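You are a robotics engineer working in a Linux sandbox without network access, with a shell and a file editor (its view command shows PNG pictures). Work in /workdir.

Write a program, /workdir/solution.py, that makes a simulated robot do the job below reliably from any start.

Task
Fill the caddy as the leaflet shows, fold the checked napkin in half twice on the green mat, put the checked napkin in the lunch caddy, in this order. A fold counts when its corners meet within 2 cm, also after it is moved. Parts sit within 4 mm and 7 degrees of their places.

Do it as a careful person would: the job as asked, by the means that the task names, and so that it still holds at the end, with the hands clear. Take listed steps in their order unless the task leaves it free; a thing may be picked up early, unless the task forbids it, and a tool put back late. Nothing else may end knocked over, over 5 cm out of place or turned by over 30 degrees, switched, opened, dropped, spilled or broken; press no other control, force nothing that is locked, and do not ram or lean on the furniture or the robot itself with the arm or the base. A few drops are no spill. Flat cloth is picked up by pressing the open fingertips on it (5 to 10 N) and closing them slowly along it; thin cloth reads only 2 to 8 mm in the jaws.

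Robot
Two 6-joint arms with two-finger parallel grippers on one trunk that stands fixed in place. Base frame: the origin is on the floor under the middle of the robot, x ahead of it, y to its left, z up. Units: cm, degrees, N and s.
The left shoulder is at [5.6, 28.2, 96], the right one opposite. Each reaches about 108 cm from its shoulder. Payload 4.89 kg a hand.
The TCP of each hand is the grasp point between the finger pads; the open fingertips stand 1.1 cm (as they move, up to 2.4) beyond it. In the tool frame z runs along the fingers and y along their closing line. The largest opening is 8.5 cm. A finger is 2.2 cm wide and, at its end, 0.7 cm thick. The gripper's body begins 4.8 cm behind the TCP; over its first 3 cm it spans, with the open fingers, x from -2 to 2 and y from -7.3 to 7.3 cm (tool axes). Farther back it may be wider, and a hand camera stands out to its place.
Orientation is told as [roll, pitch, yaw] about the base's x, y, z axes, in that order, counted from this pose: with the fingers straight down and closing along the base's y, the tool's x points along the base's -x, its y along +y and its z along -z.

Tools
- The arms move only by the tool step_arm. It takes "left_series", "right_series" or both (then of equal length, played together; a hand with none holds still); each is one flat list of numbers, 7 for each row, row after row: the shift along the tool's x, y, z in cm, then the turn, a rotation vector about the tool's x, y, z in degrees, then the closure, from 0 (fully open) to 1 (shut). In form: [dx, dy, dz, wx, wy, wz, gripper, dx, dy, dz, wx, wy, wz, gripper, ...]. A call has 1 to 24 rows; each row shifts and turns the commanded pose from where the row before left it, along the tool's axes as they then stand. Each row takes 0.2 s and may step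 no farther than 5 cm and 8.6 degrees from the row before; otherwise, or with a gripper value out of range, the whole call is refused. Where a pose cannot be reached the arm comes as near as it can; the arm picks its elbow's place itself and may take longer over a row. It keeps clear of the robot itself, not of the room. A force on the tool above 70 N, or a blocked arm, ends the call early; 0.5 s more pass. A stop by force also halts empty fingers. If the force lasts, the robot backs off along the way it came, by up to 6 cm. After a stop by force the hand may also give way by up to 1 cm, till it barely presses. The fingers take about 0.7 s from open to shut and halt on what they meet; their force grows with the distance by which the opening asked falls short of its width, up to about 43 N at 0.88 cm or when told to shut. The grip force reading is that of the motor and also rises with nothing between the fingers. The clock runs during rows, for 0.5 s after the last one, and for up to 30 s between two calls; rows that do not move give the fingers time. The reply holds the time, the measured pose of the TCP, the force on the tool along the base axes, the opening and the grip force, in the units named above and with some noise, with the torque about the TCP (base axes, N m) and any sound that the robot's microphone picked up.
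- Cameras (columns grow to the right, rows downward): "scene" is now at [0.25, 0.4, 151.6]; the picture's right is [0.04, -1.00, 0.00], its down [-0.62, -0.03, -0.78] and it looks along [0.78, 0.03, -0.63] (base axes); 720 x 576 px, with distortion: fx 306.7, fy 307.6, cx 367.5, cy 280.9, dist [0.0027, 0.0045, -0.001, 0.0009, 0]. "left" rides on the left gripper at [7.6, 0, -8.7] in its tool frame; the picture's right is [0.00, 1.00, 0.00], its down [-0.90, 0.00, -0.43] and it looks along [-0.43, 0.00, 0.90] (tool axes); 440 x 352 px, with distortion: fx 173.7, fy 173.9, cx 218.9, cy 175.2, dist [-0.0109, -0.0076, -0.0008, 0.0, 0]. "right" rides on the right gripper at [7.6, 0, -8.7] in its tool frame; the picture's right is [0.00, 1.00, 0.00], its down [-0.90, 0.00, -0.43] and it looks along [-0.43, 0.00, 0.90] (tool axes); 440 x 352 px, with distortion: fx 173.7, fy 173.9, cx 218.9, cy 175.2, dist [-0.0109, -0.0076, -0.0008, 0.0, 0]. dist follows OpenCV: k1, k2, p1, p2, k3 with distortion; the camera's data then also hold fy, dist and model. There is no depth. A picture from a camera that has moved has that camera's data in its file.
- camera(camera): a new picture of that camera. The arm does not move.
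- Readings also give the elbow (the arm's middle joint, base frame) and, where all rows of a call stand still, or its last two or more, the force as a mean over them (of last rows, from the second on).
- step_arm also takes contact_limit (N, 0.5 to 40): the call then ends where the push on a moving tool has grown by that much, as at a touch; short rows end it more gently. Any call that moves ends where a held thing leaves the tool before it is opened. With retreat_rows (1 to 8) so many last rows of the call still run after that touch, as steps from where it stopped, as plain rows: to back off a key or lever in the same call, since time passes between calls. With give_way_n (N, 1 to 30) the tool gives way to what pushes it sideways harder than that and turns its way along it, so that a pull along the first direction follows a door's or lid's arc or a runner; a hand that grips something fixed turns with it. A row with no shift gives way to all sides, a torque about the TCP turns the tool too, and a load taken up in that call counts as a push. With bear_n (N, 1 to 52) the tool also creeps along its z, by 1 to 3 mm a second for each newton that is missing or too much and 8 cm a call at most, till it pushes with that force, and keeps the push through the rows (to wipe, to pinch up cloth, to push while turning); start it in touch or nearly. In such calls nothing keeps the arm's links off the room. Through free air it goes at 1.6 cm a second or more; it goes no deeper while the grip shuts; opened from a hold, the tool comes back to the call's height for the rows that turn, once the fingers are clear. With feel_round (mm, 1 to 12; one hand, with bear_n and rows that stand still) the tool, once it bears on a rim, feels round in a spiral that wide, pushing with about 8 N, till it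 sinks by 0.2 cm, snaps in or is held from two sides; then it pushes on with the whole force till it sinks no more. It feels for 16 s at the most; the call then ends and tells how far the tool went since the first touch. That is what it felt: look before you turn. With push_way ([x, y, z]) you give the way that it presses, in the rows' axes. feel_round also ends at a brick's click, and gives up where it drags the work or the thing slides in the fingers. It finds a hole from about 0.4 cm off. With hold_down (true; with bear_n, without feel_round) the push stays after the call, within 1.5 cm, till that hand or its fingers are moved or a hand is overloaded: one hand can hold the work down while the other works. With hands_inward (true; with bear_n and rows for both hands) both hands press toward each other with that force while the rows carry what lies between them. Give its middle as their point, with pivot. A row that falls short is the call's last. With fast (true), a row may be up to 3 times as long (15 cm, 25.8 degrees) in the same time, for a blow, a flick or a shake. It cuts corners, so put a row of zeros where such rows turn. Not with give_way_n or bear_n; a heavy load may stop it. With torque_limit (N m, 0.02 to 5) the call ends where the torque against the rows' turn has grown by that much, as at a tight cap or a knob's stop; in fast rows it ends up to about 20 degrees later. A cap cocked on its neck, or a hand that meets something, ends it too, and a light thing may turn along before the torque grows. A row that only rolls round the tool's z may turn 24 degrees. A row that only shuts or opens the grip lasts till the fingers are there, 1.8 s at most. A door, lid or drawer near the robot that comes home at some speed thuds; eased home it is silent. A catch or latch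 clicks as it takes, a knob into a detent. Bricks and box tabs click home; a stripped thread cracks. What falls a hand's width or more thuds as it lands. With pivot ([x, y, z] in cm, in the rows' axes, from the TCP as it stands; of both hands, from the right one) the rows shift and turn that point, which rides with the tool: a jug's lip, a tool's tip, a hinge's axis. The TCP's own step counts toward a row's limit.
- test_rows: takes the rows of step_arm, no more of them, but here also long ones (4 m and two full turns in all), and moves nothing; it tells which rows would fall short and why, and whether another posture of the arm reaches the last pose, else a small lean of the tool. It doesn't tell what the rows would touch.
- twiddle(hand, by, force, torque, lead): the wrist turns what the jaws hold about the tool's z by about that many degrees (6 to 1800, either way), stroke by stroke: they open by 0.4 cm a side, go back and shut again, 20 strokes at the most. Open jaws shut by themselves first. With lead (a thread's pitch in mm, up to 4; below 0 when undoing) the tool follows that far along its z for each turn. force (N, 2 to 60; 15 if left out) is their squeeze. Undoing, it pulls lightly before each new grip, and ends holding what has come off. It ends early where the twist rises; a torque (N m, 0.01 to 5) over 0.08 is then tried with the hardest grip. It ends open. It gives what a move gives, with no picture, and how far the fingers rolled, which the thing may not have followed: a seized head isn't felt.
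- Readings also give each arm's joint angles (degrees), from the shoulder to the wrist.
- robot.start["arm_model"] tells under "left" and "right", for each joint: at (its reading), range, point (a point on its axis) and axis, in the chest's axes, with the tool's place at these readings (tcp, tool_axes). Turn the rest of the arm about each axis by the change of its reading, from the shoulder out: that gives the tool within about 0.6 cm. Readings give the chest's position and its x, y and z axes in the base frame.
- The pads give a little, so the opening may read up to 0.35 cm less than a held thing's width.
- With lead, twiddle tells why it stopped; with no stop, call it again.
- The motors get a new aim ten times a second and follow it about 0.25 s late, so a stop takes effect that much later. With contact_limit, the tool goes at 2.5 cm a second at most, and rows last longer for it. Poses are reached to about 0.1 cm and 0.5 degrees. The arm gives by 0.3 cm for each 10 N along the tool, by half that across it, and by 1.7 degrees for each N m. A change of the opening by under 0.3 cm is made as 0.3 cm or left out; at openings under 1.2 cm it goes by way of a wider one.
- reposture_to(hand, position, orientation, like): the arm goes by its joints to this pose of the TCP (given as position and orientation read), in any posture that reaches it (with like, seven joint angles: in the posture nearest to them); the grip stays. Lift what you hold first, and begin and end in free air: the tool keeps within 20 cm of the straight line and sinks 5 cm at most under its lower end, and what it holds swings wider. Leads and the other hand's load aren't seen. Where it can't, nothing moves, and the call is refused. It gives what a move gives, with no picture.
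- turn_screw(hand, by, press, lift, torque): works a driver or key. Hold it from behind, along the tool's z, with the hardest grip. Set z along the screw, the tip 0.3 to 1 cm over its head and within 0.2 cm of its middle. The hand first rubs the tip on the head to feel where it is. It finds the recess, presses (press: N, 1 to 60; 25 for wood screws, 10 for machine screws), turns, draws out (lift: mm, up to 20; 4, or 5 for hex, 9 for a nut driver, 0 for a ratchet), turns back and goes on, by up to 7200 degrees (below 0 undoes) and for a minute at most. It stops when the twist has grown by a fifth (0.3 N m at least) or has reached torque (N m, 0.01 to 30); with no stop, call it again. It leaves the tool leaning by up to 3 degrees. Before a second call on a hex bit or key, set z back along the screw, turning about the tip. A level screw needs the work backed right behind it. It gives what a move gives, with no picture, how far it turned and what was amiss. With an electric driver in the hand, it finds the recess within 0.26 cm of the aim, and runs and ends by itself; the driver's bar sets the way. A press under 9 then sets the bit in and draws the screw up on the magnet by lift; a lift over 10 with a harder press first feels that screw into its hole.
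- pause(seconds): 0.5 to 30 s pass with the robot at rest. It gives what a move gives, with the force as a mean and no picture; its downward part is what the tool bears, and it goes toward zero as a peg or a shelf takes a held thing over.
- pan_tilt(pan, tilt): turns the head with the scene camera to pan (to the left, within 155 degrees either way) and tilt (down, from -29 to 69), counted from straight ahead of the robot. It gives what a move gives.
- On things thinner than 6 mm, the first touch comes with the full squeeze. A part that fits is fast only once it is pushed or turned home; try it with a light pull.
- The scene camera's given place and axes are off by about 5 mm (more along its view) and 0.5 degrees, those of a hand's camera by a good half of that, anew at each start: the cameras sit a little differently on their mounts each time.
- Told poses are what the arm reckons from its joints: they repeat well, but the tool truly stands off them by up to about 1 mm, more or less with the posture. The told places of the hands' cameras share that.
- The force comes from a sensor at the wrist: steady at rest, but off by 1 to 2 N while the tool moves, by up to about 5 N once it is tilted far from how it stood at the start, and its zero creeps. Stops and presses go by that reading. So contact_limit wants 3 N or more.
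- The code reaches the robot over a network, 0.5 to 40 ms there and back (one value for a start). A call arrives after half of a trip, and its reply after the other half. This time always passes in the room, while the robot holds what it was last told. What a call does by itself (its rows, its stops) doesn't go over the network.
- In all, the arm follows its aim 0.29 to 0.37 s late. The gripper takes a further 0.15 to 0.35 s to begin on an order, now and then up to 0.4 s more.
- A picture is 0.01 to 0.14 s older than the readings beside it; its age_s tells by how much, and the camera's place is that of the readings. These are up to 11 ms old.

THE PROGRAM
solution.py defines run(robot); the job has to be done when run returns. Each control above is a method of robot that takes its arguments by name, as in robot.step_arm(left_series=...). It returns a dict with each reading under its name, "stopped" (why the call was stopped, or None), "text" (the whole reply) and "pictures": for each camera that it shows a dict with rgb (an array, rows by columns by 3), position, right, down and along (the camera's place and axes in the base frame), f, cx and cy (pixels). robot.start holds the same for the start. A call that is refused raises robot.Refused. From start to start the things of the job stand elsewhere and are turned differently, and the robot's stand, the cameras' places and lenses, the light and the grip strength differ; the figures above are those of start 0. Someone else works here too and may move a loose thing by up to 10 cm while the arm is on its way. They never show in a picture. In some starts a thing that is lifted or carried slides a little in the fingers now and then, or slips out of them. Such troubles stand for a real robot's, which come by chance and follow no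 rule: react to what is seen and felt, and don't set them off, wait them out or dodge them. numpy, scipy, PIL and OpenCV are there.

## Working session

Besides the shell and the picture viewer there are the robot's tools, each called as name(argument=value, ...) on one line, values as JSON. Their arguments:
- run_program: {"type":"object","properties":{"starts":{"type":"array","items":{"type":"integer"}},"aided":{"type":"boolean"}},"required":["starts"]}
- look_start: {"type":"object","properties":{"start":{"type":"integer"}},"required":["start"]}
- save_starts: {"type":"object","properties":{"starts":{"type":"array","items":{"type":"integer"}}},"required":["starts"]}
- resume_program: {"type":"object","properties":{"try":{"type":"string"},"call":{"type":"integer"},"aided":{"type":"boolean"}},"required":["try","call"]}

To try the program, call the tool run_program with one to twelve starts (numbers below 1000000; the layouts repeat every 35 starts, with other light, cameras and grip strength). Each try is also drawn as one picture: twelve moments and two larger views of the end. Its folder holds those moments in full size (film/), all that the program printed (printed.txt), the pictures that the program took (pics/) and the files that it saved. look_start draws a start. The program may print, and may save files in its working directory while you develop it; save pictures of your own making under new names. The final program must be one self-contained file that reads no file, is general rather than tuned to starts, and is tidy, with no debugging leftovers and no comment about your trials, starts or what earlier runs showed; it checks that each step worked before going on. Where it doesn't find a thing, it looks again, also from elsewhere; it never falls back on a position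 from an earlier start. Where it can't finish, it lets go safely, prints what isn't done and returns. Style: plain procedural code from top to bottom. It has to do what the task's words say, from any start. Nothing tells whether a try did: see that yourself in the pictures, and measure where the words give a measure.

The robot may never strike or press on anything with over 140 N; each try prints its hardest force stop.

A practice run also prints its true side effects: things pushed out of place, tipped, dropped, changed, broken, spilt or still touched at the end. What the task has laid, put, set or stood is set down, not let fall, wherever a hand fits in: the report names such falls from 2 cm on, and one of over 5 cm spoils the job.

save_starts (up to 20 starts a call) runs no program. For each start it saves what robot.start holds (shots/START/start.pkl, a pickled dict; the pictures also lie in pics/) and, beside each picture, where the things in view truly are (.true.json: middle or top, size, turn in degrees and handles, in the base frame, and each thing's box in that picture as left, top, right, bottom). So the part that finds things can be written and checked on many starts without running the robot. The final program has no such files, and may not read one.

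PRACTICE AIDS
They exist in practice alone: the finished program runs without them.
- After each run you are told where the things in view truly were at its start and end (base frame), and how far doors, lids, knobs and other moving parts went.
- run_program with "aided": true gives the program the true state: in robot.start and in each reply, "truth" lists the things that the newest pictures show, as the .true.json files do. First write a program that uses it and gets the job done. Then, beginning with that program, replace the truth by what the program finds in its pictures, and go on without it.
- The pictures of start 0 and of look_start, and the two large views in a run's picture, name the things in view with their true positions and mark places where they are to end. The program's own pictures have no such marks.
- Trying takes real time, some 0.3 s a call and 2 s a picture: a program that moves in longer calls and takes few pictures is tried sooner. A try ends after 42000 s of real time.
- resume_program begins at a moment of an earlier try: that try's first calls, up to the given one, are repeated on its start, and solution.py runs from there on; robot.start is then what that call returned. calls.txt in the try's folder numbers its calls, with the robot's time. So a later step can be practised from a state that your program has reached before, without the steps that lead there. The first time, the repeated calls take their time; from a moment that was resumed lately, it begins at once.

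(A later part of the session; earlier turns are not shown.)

```bash
cd /workdir; mkdir -p dev; cat > dev/summ.py <<'E'
import json,pickle,glob,sys
for s in range(35):
    try: t=json.load(open(f'shots/{s}/pics/000_scene.true.json'))
    except Exception: continue
    st=pickle.load(open(f'shots/{s}/start.pkl','rb'))
    print('==',s, 'L',st['left_position'],'R',st['right_position'],st['head pan, tilt'],st['chest position'])
    o=[]
    for th in t['things']:
        p=th.get('centre') or th.get('top')
        o.append(f"{th['name']}{p}{th.get('size','') if th['name'] in('green mat','lunch caddy') else ''}{th.get('yaw','') if th['name'] in('green mat','lunch caddy') else ''}"+(str(th['corners']) if 'corners' in th else ''))
    print('  ','; '.join(o))
E
python3 dev/summ.py
```

```text
== 0 L [65.84, 26.58, 102.73] R [55.55, -28.2, 102.63] [2.6, 38.7] [0.0, -0.02, 96.02]
   salt shaker[66.1, 3.3, 77.3]; pepper shaker[88.8, 4.0, 77.3]; dill shaker[79.5, 11.4, 77.3]; match safe[69.6, -37.5, 77.8]; oil bottle[78.8, -32.0, 78.8]; enamel cup[69.9, 12.7, 76.5]; enamel cup[75.6, 3.9, 76.5]; enamel cup[70.4, -30.5, 76.5]; enamel cup[80.6, -39.9, 76.5]; checked napkin[92.0, 28.9, 74.0][[77.0, 14.0, 74.0], [107.0, 13.9, 74.0], [107.0, 44.0, 74.0], [77.0, 43.8, 74.2]]; green mat[102.5, -1.5, 74.0][88.0, 85.6]-90.0; lunch caddy[74.2, -13.0, 74.6][20.6, 20.4]-90.0; lunch caddy[80.5, -13.0, 76.0][22.6, 35.0, 4.0]-90.0; wing nut[94.0, 47.0, 76.9]
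== 1 L [59.09, 27.79, 108.92] R [55.85, -23.03, 108.59] [-3.5, 44.6] [-0.01, 0.01, 96.01]
   salt shaker[66.3, 2.8, 77.3]; pepper shaker[88.1, 6.2, 77.3]; dill shaker[74.7, 10.6, 77.3]; match safe[73.4, -38.5, 77.8]; oil bottle[80.8, -32.1, 78.8]; enamel cup[68.5, 12.1, 76.5]; enamel cup[75.5, 3.4, 76.5]; enamel cup[73.9, -30.6, 76.5]; enamel cup[82.0, -39.0, 76.5]; checked napkin[97.6, 24.5, 74.0][[83.2, 9.0, 74.0], [113.2, 10.1, 74.0], [112.0, 40.1, 74.0], [82.1, 38.9, 74.2]]; green mat[102.5, -1.5, 74.0][88.0, 85.6]-90.0; lunch caddy[74.2, -13.0, 74.6][20.6, 20.4]-90.0; lunch caddy[80.5, -13.0, 76.0][22.6, 35.0, 4.0]-90.0
== 2 L [60.78, 33.52, 98.91] R [62.39, -23.55, 106.76] [2.5, 34.6] [-0.02, -0.01, 95.98]
   salt shaker[71.9, 5.8, 77.3]; pepper shaker[88.8, 3.5, 77.3]; dill shaker[81.0, 9.9, 77.3]; match safe[71.5, -39.3, 77.8]; oil bottle[78.9, -33.0, 78.8]; enamel cup[67.6, 14.5, 76.5]; enamel cup[81.5, 3.1, 76.5]; enamel cup[71.8, -32.4, 76.5]; enamel cup[83.4, -39.6, 76.5]; checked napkin[92.0, 28.9, 74.0][[77.0, 14.0, 74.0], [107.0, 13.9, 74.0], [107.0, 44.0, 74.0], [77.0, 43.8, 74.2]]; green mat[102.5, -1.5, 74.0][88.0, 85.6]-90.0; lunch caddy[74.2, -13.0, 74.6][20.6, 20.4]-90.0; lunch caddy[80.5, -13.0, 76.0][22.6, 35.0, 4.0]-90.0; wing nut[94.0, 47.0, 76.9]; nylon washer[94.0, 52.0, 76.9]
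== 3 L [71.62, 33.94, 99.51] R [69.88, -39.53, 105.69] [-2.0, 43.9] [-0.02, -0.01, 95.99]
   salt shaker[68.0, 1.7, 77.3]; pepper shaker[89.9, 0.8, 77.3]; dill shaker[76.9, 6.0, 77.3]; match safe[71.4, -43.2, 77.8]; oil bottle[78.2, -36.5, 78.8]; enamel cup[67.6, 9.0, 76.5]; enamel cup[81.8, -0.8, 76.5]; enamel cup[70.1, -35.7, 76.5]; enamel cup[78.3, -44.0, 76.5]; checked napkin[96.6, 20.4, 74.0][[81.8, 5.2, 74.0], [111.8, 5.7, 74.0], [111.4, 35.7, 74.0], [81.4, 35.1, 74.2]]; green mat[102.5, -6.5, 74.0][88.0, 85.6]-90.0; lunch caddy[74.2, -18.0, 74.6][20.6, 20.4]-90.0; wing nut[94.0, 42.0, 76.9]; nylon washer[94.0, 47.0, 76.9]; crank handle[99.0, 41.9, 77.5]; axle spacer[94.0, 52.0, 76.7]
== 4 L [65.04, 26.53, 101.76] R [68.42, -32.13, 99.98] [1.3, 40.7] [0.0, 0.0, 96.0]
   salt shaker[71.6, 4.7, 77.3]; pepper shaker[94.0, 5.6, 77.3]; dill shaker[83.7, 11.2, 77.3]; match safe[79.6, -38.7, 77.8]; oil bottle[87.8, -32.4, 78.8]; enamel cup[74.0, 15.4, 76.5]; enamel cup[81.5, 4.0, 76.5]; enamel cup[72.0, -32.6, 76.5]; enamel cup[86.0, -39.5, 76.5]; checked napkin[97.0, 28.9, 74.0][[82.0, 14.0, 74.0], [112.0, 13.9, 74.0], [112.0, 44.0, 74.0], [82.0, 43.8, 74.2]]; green mat[107.5, -1.5, 74.0][88.0, 85.6]-90.0; lunch caddy[79.2, -13.0, 74.6][20.6, 20.4]-90.0; lunch caddy[85.5, -13.0, 76.0][22.6, 35.0, 4.0]-90.0
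== 5 L [66.34, 19.15, 98.62] R [62.84, -24.36, 105.29] [-7.8, 46.5] [0.02, 0.02, 96.0]
   salt shaker[67.3, -1.9, 77.3]; pepper shaker[87.7, 0.2, 77.3]; dill shaker[81.9, 5.5, 77.3]; match safe[69.7, -43.7, 77.8]; oil bottle[81.5, -36.4, 78.8]; enamel cup[69.8, 7.2, 76.5]; enamel cup[79.2, -1.2, 76.5]; enamel cup[71.6, -35.8, 76.5]; enamel cup[81.6, -44.9, 76.5]; checked napkin[92.0, 23.9, 74.0][[77.0, 9.0, 74.0], [107.0, 8.9, 74.0], [107.0, 39.0, 74.0], [77.0, 38.8, 74.2]]; green mat[102.5, -6.5, 74.0][88.0, 85.6]-90.0; lunch caddy[74.2, -18.0, 74.6][20.6, 20.4]-90.0; lunch caddy[80.5, -18.0, 76.0][22.6, 35.0, 4.0]-90.0; wing nut[94.0, 42.0, 76.9]; nylon washer[94.0, 47.0, 76.9]
== 6 L [66.1, 27.3, 102.01] R [62.81, -15.59, 105.58] [-0.7, 45.0] [0.0, -0.0, 96.01]
   salt shaker[66.1, 7.3, 77.3]; pepper shaker[84.7, 7.7, 77.3]; dill shaker[79.6, 16.3, 77.3]; match safe[71.3, -33.1, 77.8]; oil bottle[81.7, -23.8, 78.8]; enamel cup[71.9, 17.3, 76.5]; enamel cup[78.2, 8.8, 76.5]; enamel cup[69.0, -26.0, 76.5]; enamel cup[83.2, -34.3, 76.5]; checked napkin[92.0, 33.9, 74.0][[77.0, 19.0, 74.0], [107.0, 18.9, 74.0], [107.0, 49.0, 74.0], [77.0, 48.8, 74.2]]; green mat[102.5, 3.5, 74.0][88.0, 85.6]-90.0; lunch caddy[74.2, -8.0, 74.6][20.6, 20.4]-90.0; lunch caddy[80.5, -8.0, 76.0][22.6, 35.0, 4.0]-90.0
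== 7 L [62.47, 23.99, 103.33] R [56.61, -22.75, 104.12] [-1.4, 44.0] [0.0, -0.01, 96.01]
   salt shaker[67.6, -0.7, 77.3]; pepper shaker[87.8, -1.3, 77.3]; dill shaker[76.9, 5.9, 77.3]; match safe[72.4, -45.0, 77.8]; oil bottle[77.4, -33.9, 78.8]; enamel cup[68.7, 7.6, 76.5]; enamel cup[80.2, -0.8, 76.5]; enamel cup[67.3, -37.5, 76.5]; enamel cup[82.2, -42.6, 76.5]; checked napkin[92.0, 23.9, 74.0][[77.0, 9.0, 74.0], [107.0, 8.9, 74.0], [107.0, 39.0, 74.0], [77.0, 38.8, 74.2]]; green mat[102.5, -6.5, 74.0][88.0, 85.6]-90.0; lunch caddy[74.2, -18.0, 74.6][20.6, 20.4]-90.0; lunch caddy[80.5, -18.0, 76.0][22.6, 35.0, 4.0]-90.0
== 8 L [61.64, 16.58, 100.36] R [54.64, -28.29, 101.18] [0.1, 34.7] [-0.02, -0.01, 96.02]
   salt shaker[73.8, -1.0, 77.3]; pepper shaker[92.8, -0.2, 77.3]; dill shaker[86.4, 5.7, 77.3]; match safe[77.9, -44.0, 77.8]; oil bottle[83.0, -34.0, 78.8]; enamel cup[73.3, 8.7, 76.5]; enamel cup[85.8, -1.7, 76.5]; enamel cup[75.5, -35.1, 76.5]; enamel cup[85.2, -41.0, 76.5]; checked napkin[97.0, 23.9, 74.0][[82.0, 9.0, 74.0], [112.0, 8.9, 74.0], [112.0, 39.0, 74.0], [82.0, 38.8, 74.2]]; green mat[107.5, -6.5, 74.0][88.0, 85.6]-90.0; lunch caddy[79.2, -18.0, 74.6][20.6, 20.4]-90.0; lunch caddy[85.5, -18.0, 76.0][22.6, 35.0, 4.0]-90.0
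== 9 L [67.65, 36.5, 99.46] R [56.0, -29.19, 99.65] [-0.5, 43.6] [-0.0, -0.0, 96.0]
   salt shaker[68.5, 3.4, 77.3]; pepper shaker[89.0, 2.4, 77.3]; dill shaker[80.1, 9.3, 77.3]; match safe[69.3, -39.2, 77.8]; oil bottle[82.4, -29.5, 78.8]; enamel cup[71.6, 15.1, 76.5]; enamel cup[78.4, 3.1, 76.5]; enamel cup[71.9, -31.4, 76.5]; enamel cup[84.6, -37.5, 76.5]; checked napkin[92.0, 29.0, 74.0][[77.0, 14.0, 74.0], [107.0, 14.0, 74.0], [107.0, 44.0, 74.0], [77.0, 43.9, 74.2]]; green mat[102.5, -1.5, 74.0][88.0, 85.6]-90.0; lunch caddy[74.2, -13.0, 74.6][20.6, 20.4]-90.0; wing nut[94.0, 47.0, 76.9]; nylon washer[94.0, 52.0, 76.9]; crank handle[99.0, 47.0, 77.5]; lunch caddy[80.5, -13.0, 76.0][22.6, 35.0, 4.0]-90.0
== 10 L [64.18, 18.31, 106.95] R [58.68, -29.72, 100.06] [-5.5, 37.9] [-0.01, 0.0, 96.02]
   salt shaker[74.6, -3.3, 77.3]; pepper shaker[95.2, -2.3, 77.3]; dill shaker[86.7, 5.3, 77.3]; match safe[74.0, -43.5, 77.8]; oil bottle[83.3, -35.4, 78.8]; enamel cup[73.3, 6.7, 76.5]; enamel cup[83.0, -1.7, 76.5]; enamel cup[75.4, -34.4, 76.5]; enamel cup[87.2, -44.0, 76.5]; checked napkin[97.0, 24.0, 74.0][[82.0, 9.0, 74.0], [112.0, 9.0, 74.0], [112.0, 39.0, 74.0], [82.0, 38.9, 74.2]]; green mat[107.5, -6.5, 74.0][88.0, 85.6]-90.0; lunch caddy[79.2, -18.0, 74.6][20.6, 20.4]-90.0; lunch caddy[85.5, -18.0, 76.0][22.6, 35.0, 4.0]-90.0
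== 11 L [58.33, 18.26, 102.77] R [65.86, -33.52, 107.09] [-5.1, 44.1] [-0.0, 0.01, 95.99]
   salt shaker[65.8, -4.5, 77.3]; pepper shaker[87.1, -5.3, 77.3]; dill shaker[79.4, 1.3, 77.3]; match safe[72.4, -49.6, 77.8]; oil bottle[78.0, -39.2, 78.8]; enamel cup[70.3, 4.8, 76.5]; enamel cup[77.6, -6.6, 76.5]; enamel cup[67.7, -42.7, 76.5]; enamel cup[78.9, -47.2, 76.5]; checked napkin[92.0, 18.9, 74.0][[77.0, 4.0, 74.0], [107.0, 3.9, 74.0], [107.0, 34.0, 74.0], [77.0, 33.8, 74.2]]; green mat[102.5, -11.5, 74.0][88.0, 85.6]-90.0; lunch caddy[74.2, -23.0, 74.6][20.6, 20.4]-90.0; lunch caddy[80.5, -23.0, 76.0][22.6, 35.0, 4.0]-90.0
== 12 L [52.7, 19.0, 107.37] R [56.31, -31.54, 100.29] [-8.1, 33.7] [-0.0, 0.0, 95.99]
   salt shaker[73.1, -4.8, 77.3]; pepper shaker[89.5, -5.6, 77.3]; dill shaker[79.4, -0.5, 77.3]; match safe[67.5, -49.8, 77.8]; oil bottle[84.2, -41.2, 78.8]; enamel cup[68.6, 3.9, 76.5]; enamel cup[81.0, -7.1, 76.5]; enamel cup[69.7, -40.9, 76.5]; enamel cup[81.5, -48.9, 76.5]; checked napkin[92.0, 19.0, 74.0][[77.0, 4.0, 74.0], [107.0, 4.0, 74.0], [107.0, 34.0, 74.0], [77.0, 33.9, 74.2]]; green mat[102.5, -11.5, 74.0][88.0, 85.6]-90.0; lunch caddy[74.2, -23.0, 74.6][20.6, 20.4]-90.0; lunch caddy[80.5, -23.0, 76.0][22.6, 35.0, 4.0]-90.0
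== 13 L [65.71, 35.39, 102.7] R [62.63, -22.8, 103.69] [2.9, 36.4] [-0.01, -0.0, 96.01]
   salt shaker[67.3, 5.0, 77.3]; pepper shaker[88.3, 5.7, 77.3]; dill shaker[81.3, 11.0, 77.3]; match safe[73.5, -37.9, 77.8]; oil bottle[81.6, -32.5, 78.8]; enamel cup[71.1, 12.8, 76.5]; enamel cup[77.1, 3.7, 76.5]; enamel cup[73.1, -30.7, 76.5]; enamel cup[83.4, -39.7, 76.5]; checked napkin[92.0, 28.9, 74.0][[77.0, 14.0, 74.0], [107.0, 13.9, 74.0], [107.0, 44.0, 74.0], [77.0, 43.8, 74.2]]; green mat[102.5, -1.5, 74.0][88.0, 85.6]-90.0; lunch caddy[74.2, -13.0, 74.6][20.6, 20.4]-90.0; lunch caddy[80.5, -13.0, 76.0][22.6, 35.0, 4.0]-90.0; wing nut[94.0, 47.0, 76.9]; nylon washer[94.0, 52.0, 76.9]; crank handle[99.0, 46.9, 77.5]
== 14 L [60.02, 18.67, 108.39] R [64.05, -35.09, 108.94] [-10.1, 46.1] [0.0, -0.0, 95.98]
   salt shaker[69.0, -4.9, 77.3]; pepper shaker[86.3, -4.9, 77.3]; dill shaker[76.9, 0.8, 77.3]; match safe[68.8, -48.9, 77.8]; oil bottle[79.4, -38.5, 78.8]; enamel cup[68.1, 4.5, 76.5]; enamel cup[76.8, -7.3, 76.5]; enamel cup[69.9, -40.5, 76.5]; enamel cup[79.0, -48.0, 76.5]; checked napkin[92.0, 19.0, 74.0][[77.0, 4.0, 74.0], [107.0, 4.0, 74.0], [107.0, 34.0, 74.0], [77.0, 33.9, 74.2]]; green mat[102.5, -11.5, 74.0][88.0, 85.6]-90.0; lunch caddy[74.2, -23.0, 74.6][20.6, 20.4]-90.0; lunch caddy[80.5, -23.0, 76.0][22.6, 35.0, 4.0]-90.0
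== 15 L [54.44, 26.83, 101.49] R [60.99, -21.1, 102.95] [-8.5, 38.1] [0.01, -0.0, 96.0]
   salt shaker[70.2, 4.3, 77.3]; pepper shaker[88.2, 2.9, 77.3]; dill shaker[79.2, 11.2, 77.3]; match safe[72.4, -39.8, 77.8]; oil bottle[79.4, -31.8, 78.8]; enamel cup[68.0, 13.0, 76.5]; enamel cup[81.7, 3.2, 76.5]; enamel cup[67.3, -31.7, 76.5]; enamel cup[80.0, -38.9, 76.5]; checked napkin[92.0, 28.9, 74.0][[77.0, 14.0, 74.0], [107.0, 13.9, 74.0], [107.0, 44.0, 74.0], [77.0, 43.8, 74.2]]; green mat[102.5, -1.5, 74.0][88.0, 85.6]-90.0; lunch caddy[74.2, -13.0, 74.6][20.6, 20.4]-90.0; lunch caddy[80.5, -13.0, 76.0][22.6, 35.0, 4.0]-90.0
== 16 L [59.57, 24.91, 106.08] R [57.34, -23.26, 105.12] [3.4, 34.0] [0.0, 0.01, 96.01]
   salt shaker[70.7, 6.2, 77.3]; pepper shaker[87.1, 3.3, 77.3]; dill shaker[79.9, 10.9, 77.3]; match safe[70.5, -39.0, 77.8]; oil bottle[82.1, -32.3, 78.8]; enamel cup[72.0, 12.9, 76.5]; enamel cup[80.1, 3.9, 76.5]; enamel cup[70.4, -32.2, 76.5]; enamel cup[81.5, -39.6, 76.5]; checked napkin[92.0, 28.9, 74.0][[77.0, 14.0, 74.0], [107.0, 13.9, 74.0], [107.0, 44.0, 74.0], [77.0, 43.8, 74.2]]; green mat[102.5, -1.5, 74.0][88.0, 85.6]-90.0; lunch caddy[74.2, -13.0, 74.6][20.6, 20.4]-90.0; lunch caddy[80.5, -13.0, 76.0][22.6, 35.0, 4.0]-90.0
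== 17 L [60.86, 32.39, 106.1] R [51.64, -21.74, 107.01] [-4.4, 49.4] [-0.0, -0.01, 96.01]
   salt shaker[68.6, 5.3, 77.3]; pepper shaker[86.5, 5.6, 77.3]; dill shaker[79.2, 10.6, 77.3]; match safe[68.6, -38.0, 77.8]; oil bottle[81.3, -28.5, 78.8]; enamel cup[71.2, 13.7, 76.5]; enamel cup[78.6, 3.7, 76.5]; enamel cup[73.2, -30.9, 76.5]; enamel cup[82.8, -39.0, 76.5]; checked napkin[97.3, 26.6, 74.0][[83.4, 10.6, 74.0], [113.4, 12.8, 74.0], [111.2, 42.7, 74.0], [81.3, 40.4, 74.2]]; green mat[102.5, -1.5, 74.0][88.0, 85.6]-90.0; lunch caddy[74.2, -13.0, 74.6][20.6, 20.4]-90.0
== 18 L [65.28, 37.47, 109.21] R [54.69, -12.29, 99.8] [14.1, 32.4] [-0.02, -0.01, 96.01]
   salt shaker[71.9, 12.3, 77.3]; pepper shaker[89.0, 14.5, 77.3]; dill shaker[77.3, 21.7, 77.3]; match safe[72.6, -30.0, 77.8]; oil bottle[78.8, -20.1, 78.8]; enamel cup[68.0, 21.3, 76.5]; enamel cup[79.2, 13.8, 76.5]; enamel cup[71.0, -19.5, 76.5]; enamel cup[80.6, -29.0, 76.5]; checked napkin[92.0, 38.9, 74.0][[77.0, 24.0, 74.0], [107.0, 23.9, 74.0], [107.0, 54.0, 74.0], [77.0, 53.8, 74.2]]; green mat[102.5, 8.5, 74.0][88.0, 85.6]-90.0; lunch caddy[74.2, -3.0, 74.6][20.6, 20.4]-90.0; lunch caddy[80.5, -3.0, 76.0][22.6, 35.0, 4.0]-90.0
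== 19 L [59.65, 20.84, 102.01] R [58.01, -27.88, 107.56] [-1.0, 43.9] [0.0, 0.01, 96.0]
   salt shaker[72.1, 3.1, 77.3]; pepper shaker[90.9, 6.3, 77.3]; dill shaker[79.6, 11.3, 77.3]; match safe[69.0, -37.5, 77.8]; oil bottle[80.7, -31.0, 78.8]; enamel cup[71.4, 11.3, 76.5]; enamel cup[80.2, 3.5, 76.5]; enamel cup[69.5, -30.4, 76.5]; enamel cup[77.3, -39.0, 76.5]; checked napkin[92.0, 28.9, 74.0][[77.0, 14.0, 74.0], [107.0, 13.9, 74.0], [107.0, 44.0, 74.0], [77.0, 43.8, 74.2]]; green mat[102.5, -1.5, 74.0][88.0, 85.6]-90.0; lunch caddy[74.2, -13.0, 74.6][20.6, 20.4]-90.0; lunch caddy[80.5, -13.0, 76.0][22.6, 35.0, 4.0]-90.0
== 20 L [51.8, 21.43, 101.76] R [68.07, -35.45, 99.16] [-1.9, 44.0] [0.0, -0.01, 96.01]
   salt shaker[69.0, 5.3, 77.3]; pepper shaker[85.0, 4.0, 77.3]; dill shaker[77.3, 10.6, 77.3]; match safe[72.0, -39.0, 77.8]; oil bottle[81.1, -31.1, 78.8]; enamel cup[67.6, 12.9, 76.5]; enamel cup[77.2, 3.7, 76.5]; enamel cup[69.5, -32.6, 76.5]; enamel cup[81.2, -39.6, 76.5]; checked napkin[97.7, 26.6, 74.0][[83.5, 10.8, 74.0], [113.5, 12.4, 74.0], [111.9, 42.4, 74.0], [81.9, 40.6, 74.2]]; green mat[102.5, -1.5, 74.0][88.0, 85.6]-90.0; lunch caddy[74.2, -13.0, 74.6][20.6, 20.4]-90.0; lunch caddy[80.5, -13.0, 76.0][22.6, 35.0, 4.0]-90.0
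== 21 L [63.24, 31.15, 99.7] R [52.55, -19.44, 104.56] [2.7, 44.2] [-0.01, 0.01, 95.99]
   salt shaker[65.7, 3.4, 77.3]; pepper shaker[88.5, 4.8, 77.3]; dill shaker[77.3, 11.8, 77.3]; match safe[71.0, -40.0, 77.8]; oil bottle[81.3, -30.5, 78.8]; enamel cup[69.0, 13.9, 76.5]; enamel cup[77.8, 3.6, 76.5]; enamel cup[68.3, -33.0, 76.5]; enamel cup[80.8, -38.3, 76.5]; checked napkin[92.0, 28.9, 74.0][[77.0, 14.0, 74.0], [107.0, 13.9, 74.0], [107.0, 44.0, 74.0], [77.0, 43.8, 74.2]]; green mat[102.5, -1.5, 74.0][88.0, 85.6]-90.0; lunch caddy[74.2, -13.0, 74.6][20.6, 20.4]-90.0; wing nut[94.0, 47.0, 76.9]; lunch caddy[80.5, -13.0, 76.0][22.6, 35.0, 4.0]-90.0; nylon washer[94.0, 52.0, 76.9]; crank handle[99.0, 46.9, 77.5]
== 22 L [58.92, 31.37, 104.08] R [53.53, -16.56, 105.65] [6.3, 39.2] [0.02, -0.0, 96.01]
   salt shaker[70.2, 9.0, 77.3]; pepper shaker[91.0, 8.1, 77.3]; dill shaker[78.2, 16.5, 77.3]; match safe[72.1, -34.9, 77.8]; oil bottle[78.9, -24.9, 78.8]; enamel cup[70.4, 20.7, 76.5]; enamel cup[80.2, 9.1, 76.5]; enamel cup[69.7, -26.6, 76.5]; enamel cup[81.9, -33.4, 76.5]; checked napkin[92.0, 33.9, 74.0][[77.0, 19.0, 74.0], [107.0, 18.9, 74.0], [107.0, 49.0, 74.0], [77.0, 48.8, 74.2]]; green mat[102.5, 3.5, 74.0][88.0, 85.6]-90.0; lunch caddy[74.2, -8.0, 74.6][20.6, 20.4]-90.0; lunch caddy[80.5, -8.0, 76.0][22.6, 35.0, 4.0]-90.0
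== 23 L [52.53, 19.62, 103.09] R [61.16, -28.74, 104.29] [-5.9, 35.7] [0.01, -0.0, 95.99]
   salt shaker[67.0, 3.5, 77.3]; pepper shaker[90.9, 2.7, 77.3]; dill shaker[79.6, 11.7, 77.3]; match safe[67.8, -39.1, 77.8]; oil bottle[78.7, -32.7, 78.8]; enamel cup[69.6, 13.2, 76.5]; enamel cup[76.1, 4.1, 76.5]; enamel cup[71.6, -31.2, 76.5]; enamel cup[79.2, -39.5, 76.5]; checked napkin[92.0, 28.9, 74.0][[77.0, 14.0, 74.0], [107.0, 13.9, 74.0], [107.0, 44.0, 74.0], [77.0, 43.8, 74.2]]; green mat[102.5, -1.5, 74.0][88.0, 85.6]-90.0; lunch caddy[74.2, -13.0, 74.6][20.6, 20.4]-90.0; lunch caddy[80.5, -13.0, 76.0][22.6, 35.0, 4.0]-90.0
== 24 L [59.99, 28.57, 100.82] R [62.53, -26.9, 104.86] [-2.2, 33.8] [-0.0, -0.01, 95.99]
   salt shaker[74.7, 0.2, 77.3]; pepper shaker[93.6, -1.2, 77.3]; dill shaker[82.0, 5.9, 77.3]; match safe[76.0, -45.0, 77.8]; oil bottle[89.0, -36.6, 78.8]; enamel cup[74.3, 10.4, 76.5]; enamel cup[83.1, -0.7, 76.5]; enamel cup[74.6, -38.0, 76.5]; enamel cup[82.7, -43.5, 76.5]; checked napkin[97.0, 23.9, 74.0][[82.0, 9.0, 74.0], [112.0, 8.9, 74.0], [112.0, 39.0, 74.0], [82.0, 38.8, 74.2]]; green mat[107.5, -6.5, 74.0][88.0, 85.6]-90.0; lunch caddy[79.2, -18.0, 74.6][20.6, 20.4]-90.0; lunch caddy[85.5, -18.0, 76.0][22.6, 35.0, 4.0]-90.0
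== 25 L [66.93, 35.3, 104.72] R [63.84, -25.06, 107.41] [1.2, 44.1] [-0.01, -0.0, 96.0]
   salt shaker[68.5, 3.6, 77.3]; pepper shaker[85.5, 3.0, 77.3]; dill shaker[79.4, 11.0, 77.3]; match safe[67.4, -38.4, 77.8]; oil bottle[78.5, -32.4, 78.8]; enamel cup[69.4, 11.9, 76.5]; enamel cup[78.0, 4.0, 76.5]; enamel cup[70.1, -30.4, 76.5]; enamel cup[79.9, -39.3, 76.5]; checked napkin[92.0, 28.9, 74.0][[77.0, 14.0, 74.0], [107.0, 13.9, 74.0], [107.0, 44.0, 74.0], [77.0, 43.8, 74.2]]; green mat[102.5, -1.5, 74.0][88.0, 85.6]-90.0; lunch caddy[74.2, -13.0, 74.6][20.6, 20.4]-90.0; lunch caddy[80.5, -13.0, 76.0][22.6, 35.0, 4.0]-90.0; wing nut[94.0, 47.0, 76.9]; nylon washer[94.0, 52.0, 76.9]; crank handle[99.0, 46.9, 77.5]
== 26 L [64.92, 25.93, 99.44] R [65.9, -27.97, 99.19] [-0.4, 43.5] [-0.01, 0.02, 95.99]
   salt shaker[66.9, 6.5, 77.3]; pepper shaker[90.9, 2.9, 77.3]; dill shaker[76.4, 9.5, 77.3]; match safe[71.0, -40.0, 77.8]; oil bottle[81.7, -30.2, 78.8]; enamel cup[67.9, 15.4, 76.5]; enamel cup[77.7, 3.3, 76.5]; enamel cup[71.1, -32.7, 76.5]; enamel cup[80.6, -37.8, 76.5]; checked napkin[92.0, 28.9, 74.0][[77.0, 14.0, 74.0], [107.0, 13.9, 74.0], [107.0, 44.0, 74.0], [77.0, 43.8, 74.2]]; green mat[102.5, -1.5, 74.0][88.0, 85.6]-90.0; lunch caddy[74.2, -13.0, 74.6][20.6, 20.4]-90.0; lunch caddy[80.5, -13.0, 76.0][22.6, 35.0, 4.0]-90.0; wing nut[94.0, 47.0, 76.9]
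== 27 L [57.91, 28.63, 99.07] R [71.08, -30.54, 98.38] [-0.5, 42.7] [-0.0, 0.01, 96.02]
   salt shaker[70.4, 6.7, 77.3]; pepper shaker[89.4, 2.9, 77.3]; dill shaker[77.8, 10.6, 77.3]; match safe[69.0, -39.3, 77.8]; oil bottle[77.3, -29.5, 78.8]; enamel cup[71.1, 14.9, 76.5]; enamel cup[78.1, 3.4, 76.5]; enamel cup[66.9, -30.2, 76.5]; enamel cup[77.6, -39.8, 76.5]; checked napkin[92.0, 28.9, 74.0][[77.0, 14.0, 74.0], [107.0, 13.9, 74.0], [107.0, 44.0, 74.0], [77.0, 43.8, 74.2]]; green mat[102.5, -1.5, 74.0][88.0, 85.6]-90.0; lunch caddy[74.2, -13.0, 74.6][20.6, 20.4]-90.0; lunch caddy[80.5, -13.0, 76.0][22.6, 35.0, 4.0]-90.0
== 28 L [67.26, 29.81, 104.76] R [66.53, -29.4, 101.35] [-5.9, 44.2] [0.01, -0.01, 95.98]
   salt shaker[68.3, -0.3, 77.3]; pepper shaker[86.6, -1.8, 77.3]; dill shaker[80.1, 6.2, 77.3]; match safe[70.9, -44.3, 77.8]; oil bottle[82.0, -34.1, 78.8]; enamel cup[68.6, 9.0, 76.5]; enamel cup[80.1, -1.4, 76.5]; enamel cup[70.7, -35.1, 76.5]; enamel cup[83.3, -42.1, 76.5]; checked napkin[92.0, 23.9, 74.0][[77.0, 9.0, 74.0], [107.0, 8.9, 74.0], [107.0, 39.0, 74.0], [77.0, 38.8, 74.2]]; green mat[102.5, -6.5, 74.0][88.0, 85.6]-90.0; lunch caddy[74.2, -18.0, 74.6][20.6, 20.4]-90.0; lunch caddy[80.5, -18.0, 76.0][22.6, 35.0, 4.0]-90.0; wing nut[94.0, 42.0, 76.9]; nylon washer[94.0, 47.0, 76.9]; crank handle[99.0, 41.9, 77.5]
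== 29 L [65.51, 25.32, 102.78] R [50.15, -25.05, 108.61] [-1.3, 44.4] [-0.01, -0.02, 95.99]
   salt shaker[68.7, 3.3, 77.3]; pepper shaker[90.3, 4.9, 77.3]; dill shaker[82.2, 11.3, 77.3]; match safe[71.0, -39.5, 77.8]; oil bottle[77.6, -28.2, 78.8]; enamel cup[71.1, 11.5, 76.5]; enamel cup[77.7, 4.1, 76.5]; enamel cup[69.3, -29.2, 76.5]; enamel cup[79.6, -35.8, 76.5]; checked napkin[92.0, 28.9, 74.0][[77.0, 14.0, 74.0], [107.0, 13.9, 74.0], [107.0, 44.0, 74.0], [77.0, 43.8, 74.2]]; green mat[102.5, -1.5, 74.0][88.0, 85.6]-90.0; lunch caddy[74.2, -13.0, 74.6][20.6, 20.4]-90.0; wing nut[94.0, 47.0, 76.9]
== 30 L [64.99, 34.1, 103.86] R [67.86, -30.68, 101.9] [-6.2, 37.5] [0.01, -0.0, 95.98]
   salt shaker[67.0, 3.9, 77.3]; pepper shaker[86.0, 3.8, 77.3]; dill shaker[79.2, 9.8, 77.3]; match safe[72.5, -37.1, 77.8]; oil bottle[80.3, -30.6, 78.8]; enamel cup[71.5, 11.4, 76.5]; enamel cup[78.3, 3.1, 76.5]; enamel cup[66.8, -29.5, 76.5]; enamel cup[79.1, -40.0, 76.5]; checked napkin[92.0, 28.9, 74.0][[77.0, 14.0, 74.0], [107.0, 13.9, 74.0], [107.0, 44.0, 74.0], [77.0, 43.8, 74.2]]; green mat[102.5, -1.5, 74.0][88.0, 85.6]-90.0; lunch caddy[74.2, -13.0, 74.6][20.6, 20.4]-90.0; lunch caddy[80.5, -13.0, 76.0][22.6, 35.0, 4.0]-90.0; wing nut[94.0, 47.0, 76.9]; nylon washer[94.0, 52.0, 76.9]; crank handle[99.0, 46.9, 77.5]
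== 31 L [53.82, 15.52, 99.63] R [54.71, -31.63, 106.47] [-10.0, 36.6] [-0.01, -0.01, 96.01]
   salt shaker[77.9, 1.6, 77.3]; pepper shaker[94.8, 0.2, 77.3]; dill shaker[83.3, 6.2, 77.3]; match safe[74.1, -44.7, 77.8]; oil bottle[86.8, -35.5, 78.8]; enamel cup[72.8, 9.9, 76.5]; enamel cup[86.4, -0.9, 76.5]; enamel cup[79.1, -35.6, 76.5]; enamel cup[88.1, -43.6, 76.5]; checked napkin[97.0, 24.0, 74.0][[82.0, 9.0, 74.0], [112.0, 9.0, 74.0], [112.0, 39.0, 74.0], [82.0, 38.9, 74.2]]; green mat[107.5, -6.5, 74.0][88.0, 85.6]-90.0; lunch caddy[79.2, -18.0, 74.6][20.6, 20.4]-90.0
== 32 L [60.58, 22.03, 105.27] R [58.58, -27.54, 106.11] [-1.2, 31.4] [0.01, 0.01, 95.99]
   salt shaker[76.6, -2.7, 77.3]; pepper shaker[95.1, -1.2, 77.3]; dill shaker[83.7, 4.9, 77.3]; match safe[75.5, -44.4, 77.8]; oil bottle[85.3, -35.4, 78.8]; enamel cup[76.1, 7.8, 76.5]; enamel cup[85.9, -1.3, 76.5]; enamel cup[77.2, -34.8, 76.5]; enamel cup[87.3, -42.8, 76.5]; checked napkin[97.0, 23.9, 74.0][[82.0, 9.0, 74.0], [112.0, 8.9, 74.0], [112.0, 39.0, 74.0], [82.0, 38.8, 74.2]]; green mat[107.5, -6.5, 74.0][88.0, 85.6]-90.0; lunch caddy[79.2, -18.0, 74.6][20.6, 20.4]-90.0; lunch caddy[85.5, -18.0, 76.0][22.6, 35.0, 4.0]-90.0
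== 33 L [54.0, 14.96, 104.0] R [57.25, -21.49, 101.97] [0.3, 47.6] [0.01, -0.0, 96.0]
   salt shaker[69.7, 1.2, 77.3]; pepper shaker[87.8, -0.7, 77.3]; dill shaker[78.5, 5.7, 77.3]; match safe[68.9, -44.5, 77.8]; oil bottle[84.1, -35.8, 78.8]; enamel cup[69.8, 9.4, 76.5]; enamel cup[79.6, -1.1, 76.5]; enamel cup[72.1, -37.9, 76.5]; enamel cup[80.9, -43.1, 76.5]; checked napkin[92.0, 23.9, 74.0][[77.0, 9.0, 74.0], [107.0, 8.9, 74.0], [107.0, 39.0, 74.0], [77.0, 38.8, 74.2]]; green mat[102.5, -6.5, 74.0][88.0, 85.6]-90.0; lunch caddy[74.2, -18.0, 74.6][20.6, 20.4]-90.0; lunch caddy[80.5, -18.0, 76.0][22.6, 35.0, 4.0]-90.0
== 34 L [53.27, 28.98, 108.17] R [58.51, -23.84, 99.1] [4.4, 42.4] [0.01, -0.0, 96.0]
   salt shaker[70.5, 6.4, 77.3]; pepper shaker[88.6, 2.3, 77.3]; dill shaker[82.0, 11.1, 77.3]; match safe[71.8, -39.7, 77.8]; oil bottle[81.3, -32.2, 78.8]; enamel cup[68.8, 15.2, 76.5]; enamel cup[77.8, 4.2, 76.5]; enamel cup[69.7, -32.7, 76.5]; enamel cup[81.1, -39.9, 76.5]; checked napkin[92.0, 28.9, 74.0][[77.0, 14.0, 74.0], [107.0, 13.9, 74.0], [107.0, 44.0, 74.0], [77.0, 43.8, 74.2]]; green mat[102.5, -1.5, 74.0][88.0, 85.6]-90.0; lunch caddy[74.2, -13.0, 74.6][20.6, 20.4]-90.0; lunch caddy[80.5, -13.0, 76.0][22.6, 35.0, 4.0]-90.0
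```

```bash
cd /workdir; cat > dev/crop.py <<'E'
import sys
from PIL import Image
p,x0,y0,x1,y1,k,o=sys.argv[1],*map(int,sys.argv[2:7]),sys.argv[7]
im=Image.open(p).crop((x0,y0,x1,y1)); im.resize((im.width*k,im.height*k),Image.LANCZOS).save(o)
E
python3 dev/crop.py shots/1/pics/000_scene.png 200 90 540 340 4 dev/a.png; python3 dev/crop.py shots/0/pics/000_scene.png 170 160 540 380 4 dev/b.png
python3 - <<'E'
from PIL import Image
W=Image.new('RGB',(360*5,288*4))
for i in range(20):
    W.paste(Image.open(f'/workdir/shots/{i}/pics/000_scene.png').resize((360,288),Image.LANCZOS),((i%5)*360,(i//5)*288))
W.save('/workdir/dev/c.png')
E
```

```text
(no output)
```

View /workdir/dev/a.png

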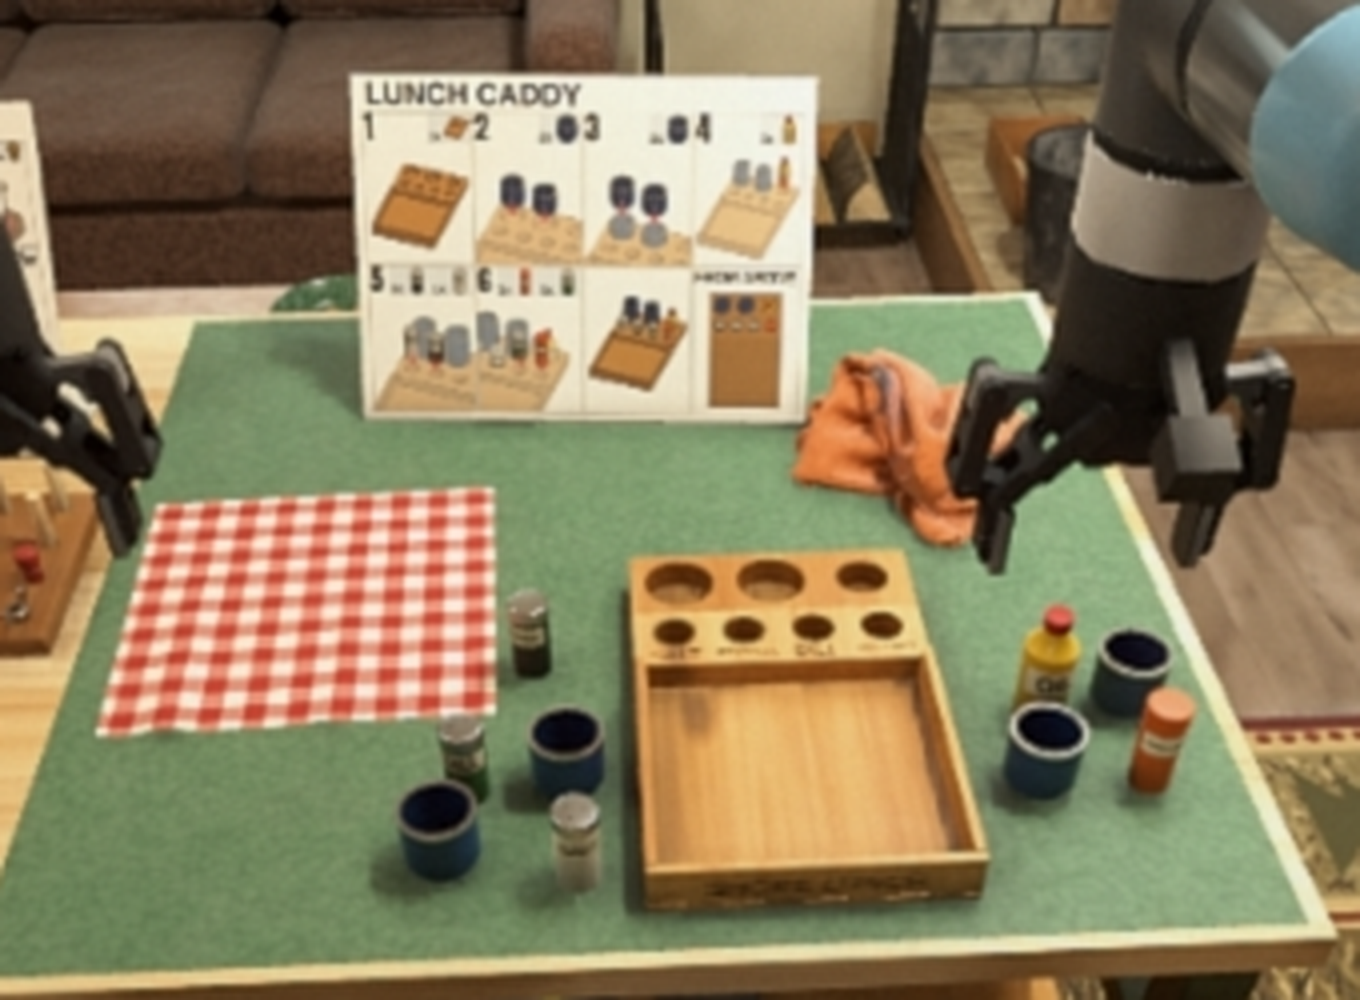

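View /workdir/dev/c.png

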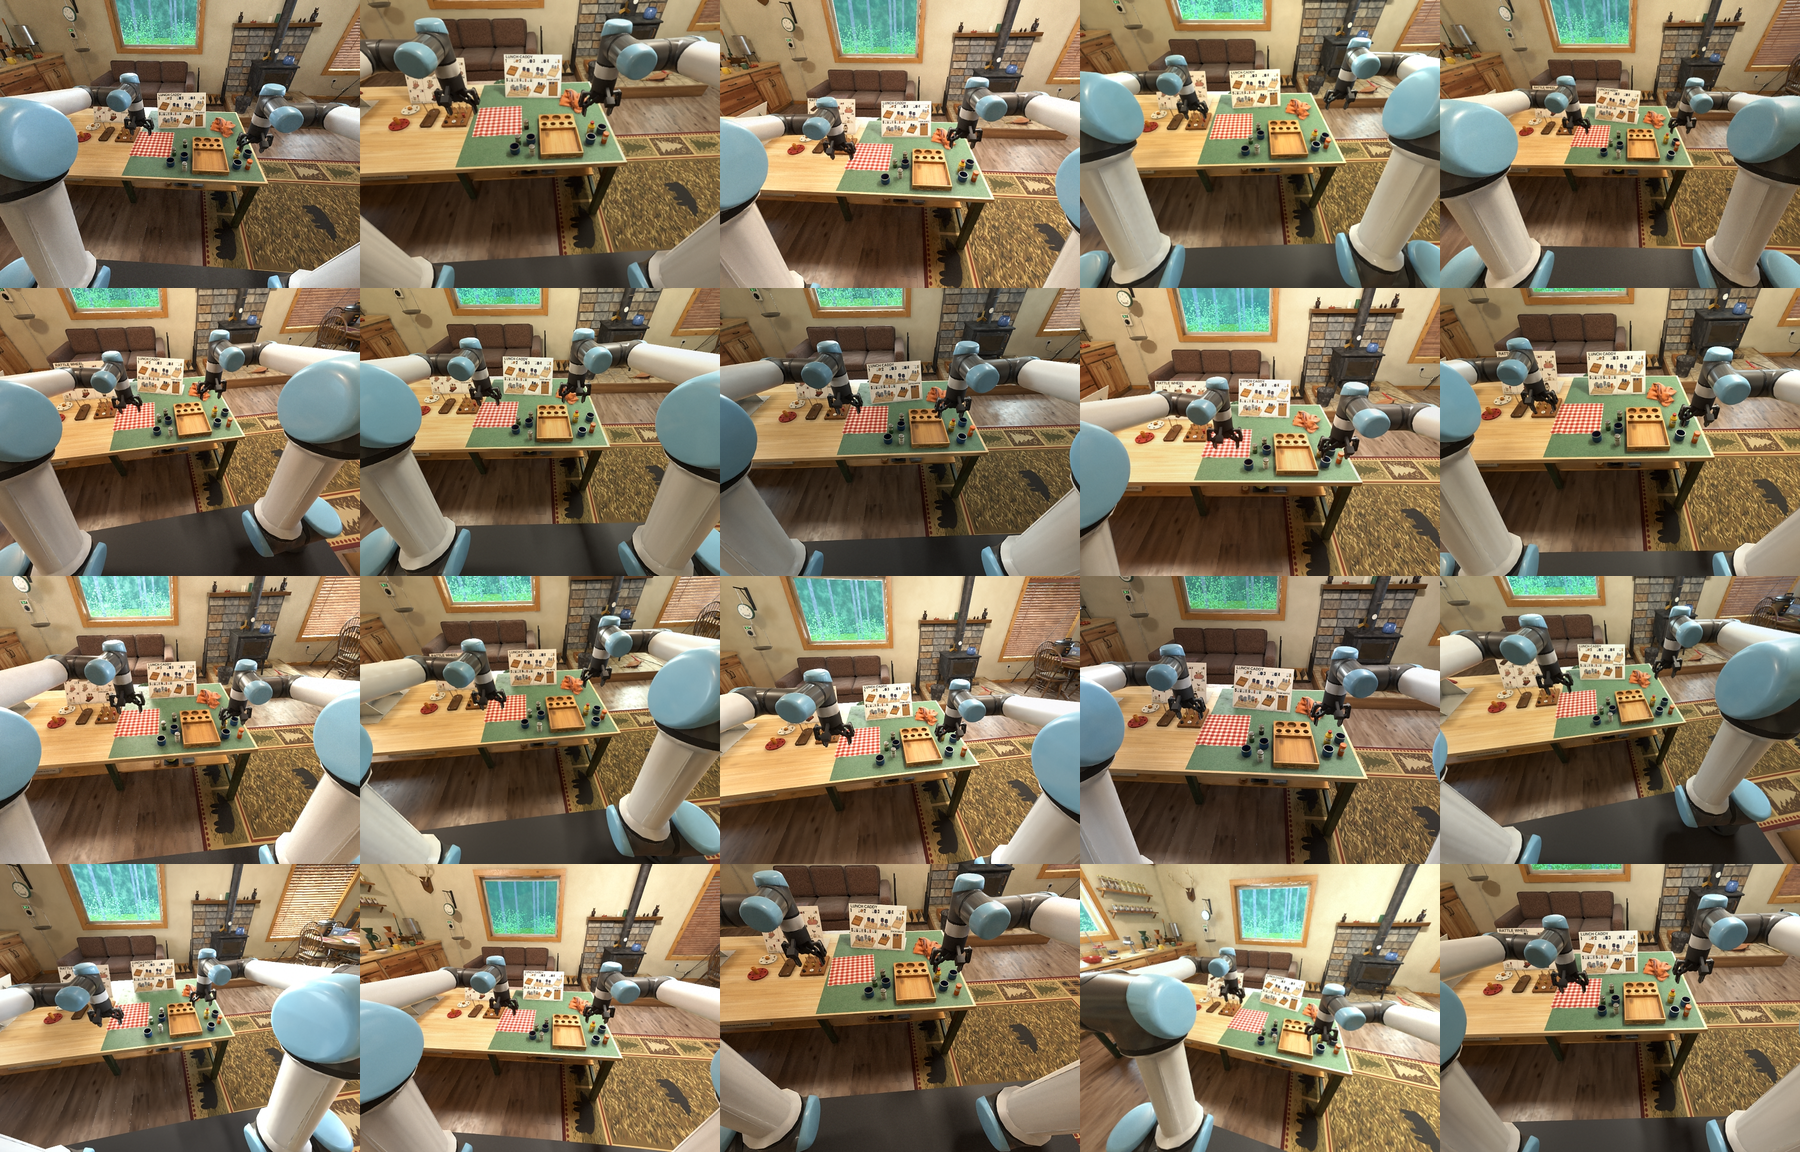

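```bash
cd /workdir; cat > dev/base.py <<'E'
import numpy as np, cv2, pickle
from scipy.spatial.transform import Rotation as Rot

DOWN = np.diag([-1.0, 1.0, -1.0])
S = {}

def rot(roll=0, pitch=0, yaw=0):
    return Rot.from_euler('xyz', [roll, pitch, yaw], degrees=True).as_matrix() @ DOWN

def note(r):
    S['r'] = r
    return r

def pose(h):
    r = S['r']
    return np.array(r[h + '_position'], float), rot(*r[h + '_orientation'])

def rows_for(p, R, way, grip):
    out = []
    for i, (q, Q) in enumerate(way):
        g = grip[i] if hasattr(grip, '__len__') else grip
        out += list(R.T @ (q - p)) + list(Rot.from_matrix(R.T @ Q).as_rotvec(degrees=True)) + [g]
        p, R = q, Q
    return [float(v) for v in out]

def line(p, R, q, Q, n):
    w = Rot.from_matrix(R.T @ Q).as_rotvec()
    return [(p + (q - p) * t, R @ Rot.from_rotvec(w * t).as_matrix()) for t in np.arange(1, n + 1) / n]

def nrows(p, R, q, Q, step, turn=8):
    a = np.degrees(Rot.from_matrix(R.T @ Q).magnitude())
    return max(1, int(np.ceil(max(np.linalg.norm(q - p) / step, a / turn))))

def move(robot, h, q, Q=None, grip=None, step=4.0, **kw):
    p, R = pose(h)
    q = np.array(q, float)
    Q = R if Q is None else Q
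    if grip is not None: S[h] = grip
    way = line(p, R, q, Q, nrows(p, R, q, Q, step))
    for i in range(0, len(way), 24):
        p, R = pose(h)
        r = note(robot.step_arm(**{h + '_series': rows_for(p, R, way[i:i + 24], S.get(h, 0))}, **kw))
        if r['stopped']: break
    return r

def snap(robot, cam, name=None):
    r = robot.camera(camera=cam)
    pic = r['pictures'][cam]
    if name:
        pickle.dump({'pic': pic, 'r': {k: v for k, v in S['r'].items() if k != 'pictures'}, 'truth': r.get('truth')}, open(name + '.pkl', 'wb'))
    return r
E
cat dev/base.py > solution.py; cat >> solution.py <<'E'

def run(robot):
    note(robot.start)
    r = move(robot, 'right', [75, -13, 105], rot())
    print(r['text'], r.keys(), list(r['pictures']))
    r = snap(robot, 'right', 'a'); print(r['text'], r.keys())
    move(robot, 'right', [88, -13, 92], rot())
    snap(robot, 'right', 'b')
    move(robot, 'right', [88, -13, 105], rot())
    move(robot, 'right', [100, -6, 100], rot(0, -45, 0))
    snap(robot, 'right', 'c')
    r = move(robot, 'right', [106, -6, 96], rot(0, -55, 0)); print(r['text'])
    snap(robot, 'right', 'd')
    r = move(robot, 'right', [106, -6, 87], rot(0, -60, 0)); print(r['text'])
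    snap(robot, 'right', 'e')
    r = move(robot, 'right', [106, -14, 87], rot(0, -60, 0)); print(r['text'])
    snap(robot, 'right', 'f')
    snap(robot, 'scene', 'g')
E
python3 - <<'E'
import pickle,numpy as np
p=pickle.load(open('/workdir/shots/1/start.pkl','rb'))['pictures']['scene']
for u,v in [(290,194),(402,196),(287,108),(404,109)]:
    d=p['along']+p['right']*(u-p['cx'])/p['f']+p['down']*(v-p['cy'])/p['fy']
    print(p['position']+d*(74-p['position'][2])/d[2], p['position']+d*(125-p['position'][0])/d[0])
E
```

```text
[126.51733033  21.5474043   74.        ] [125.          21.28316624  74.91853584]
[122.45724717 -21.27020778  74.        ] [125.         -21.70037111  72.40975911]
[215.80711395  30.88194055  74.        ] [125.          17.68089572 106.24807546]
[210.35250962 -33.64357406  74.        ] [125.         -20.21613889 105.0962383 ]
```

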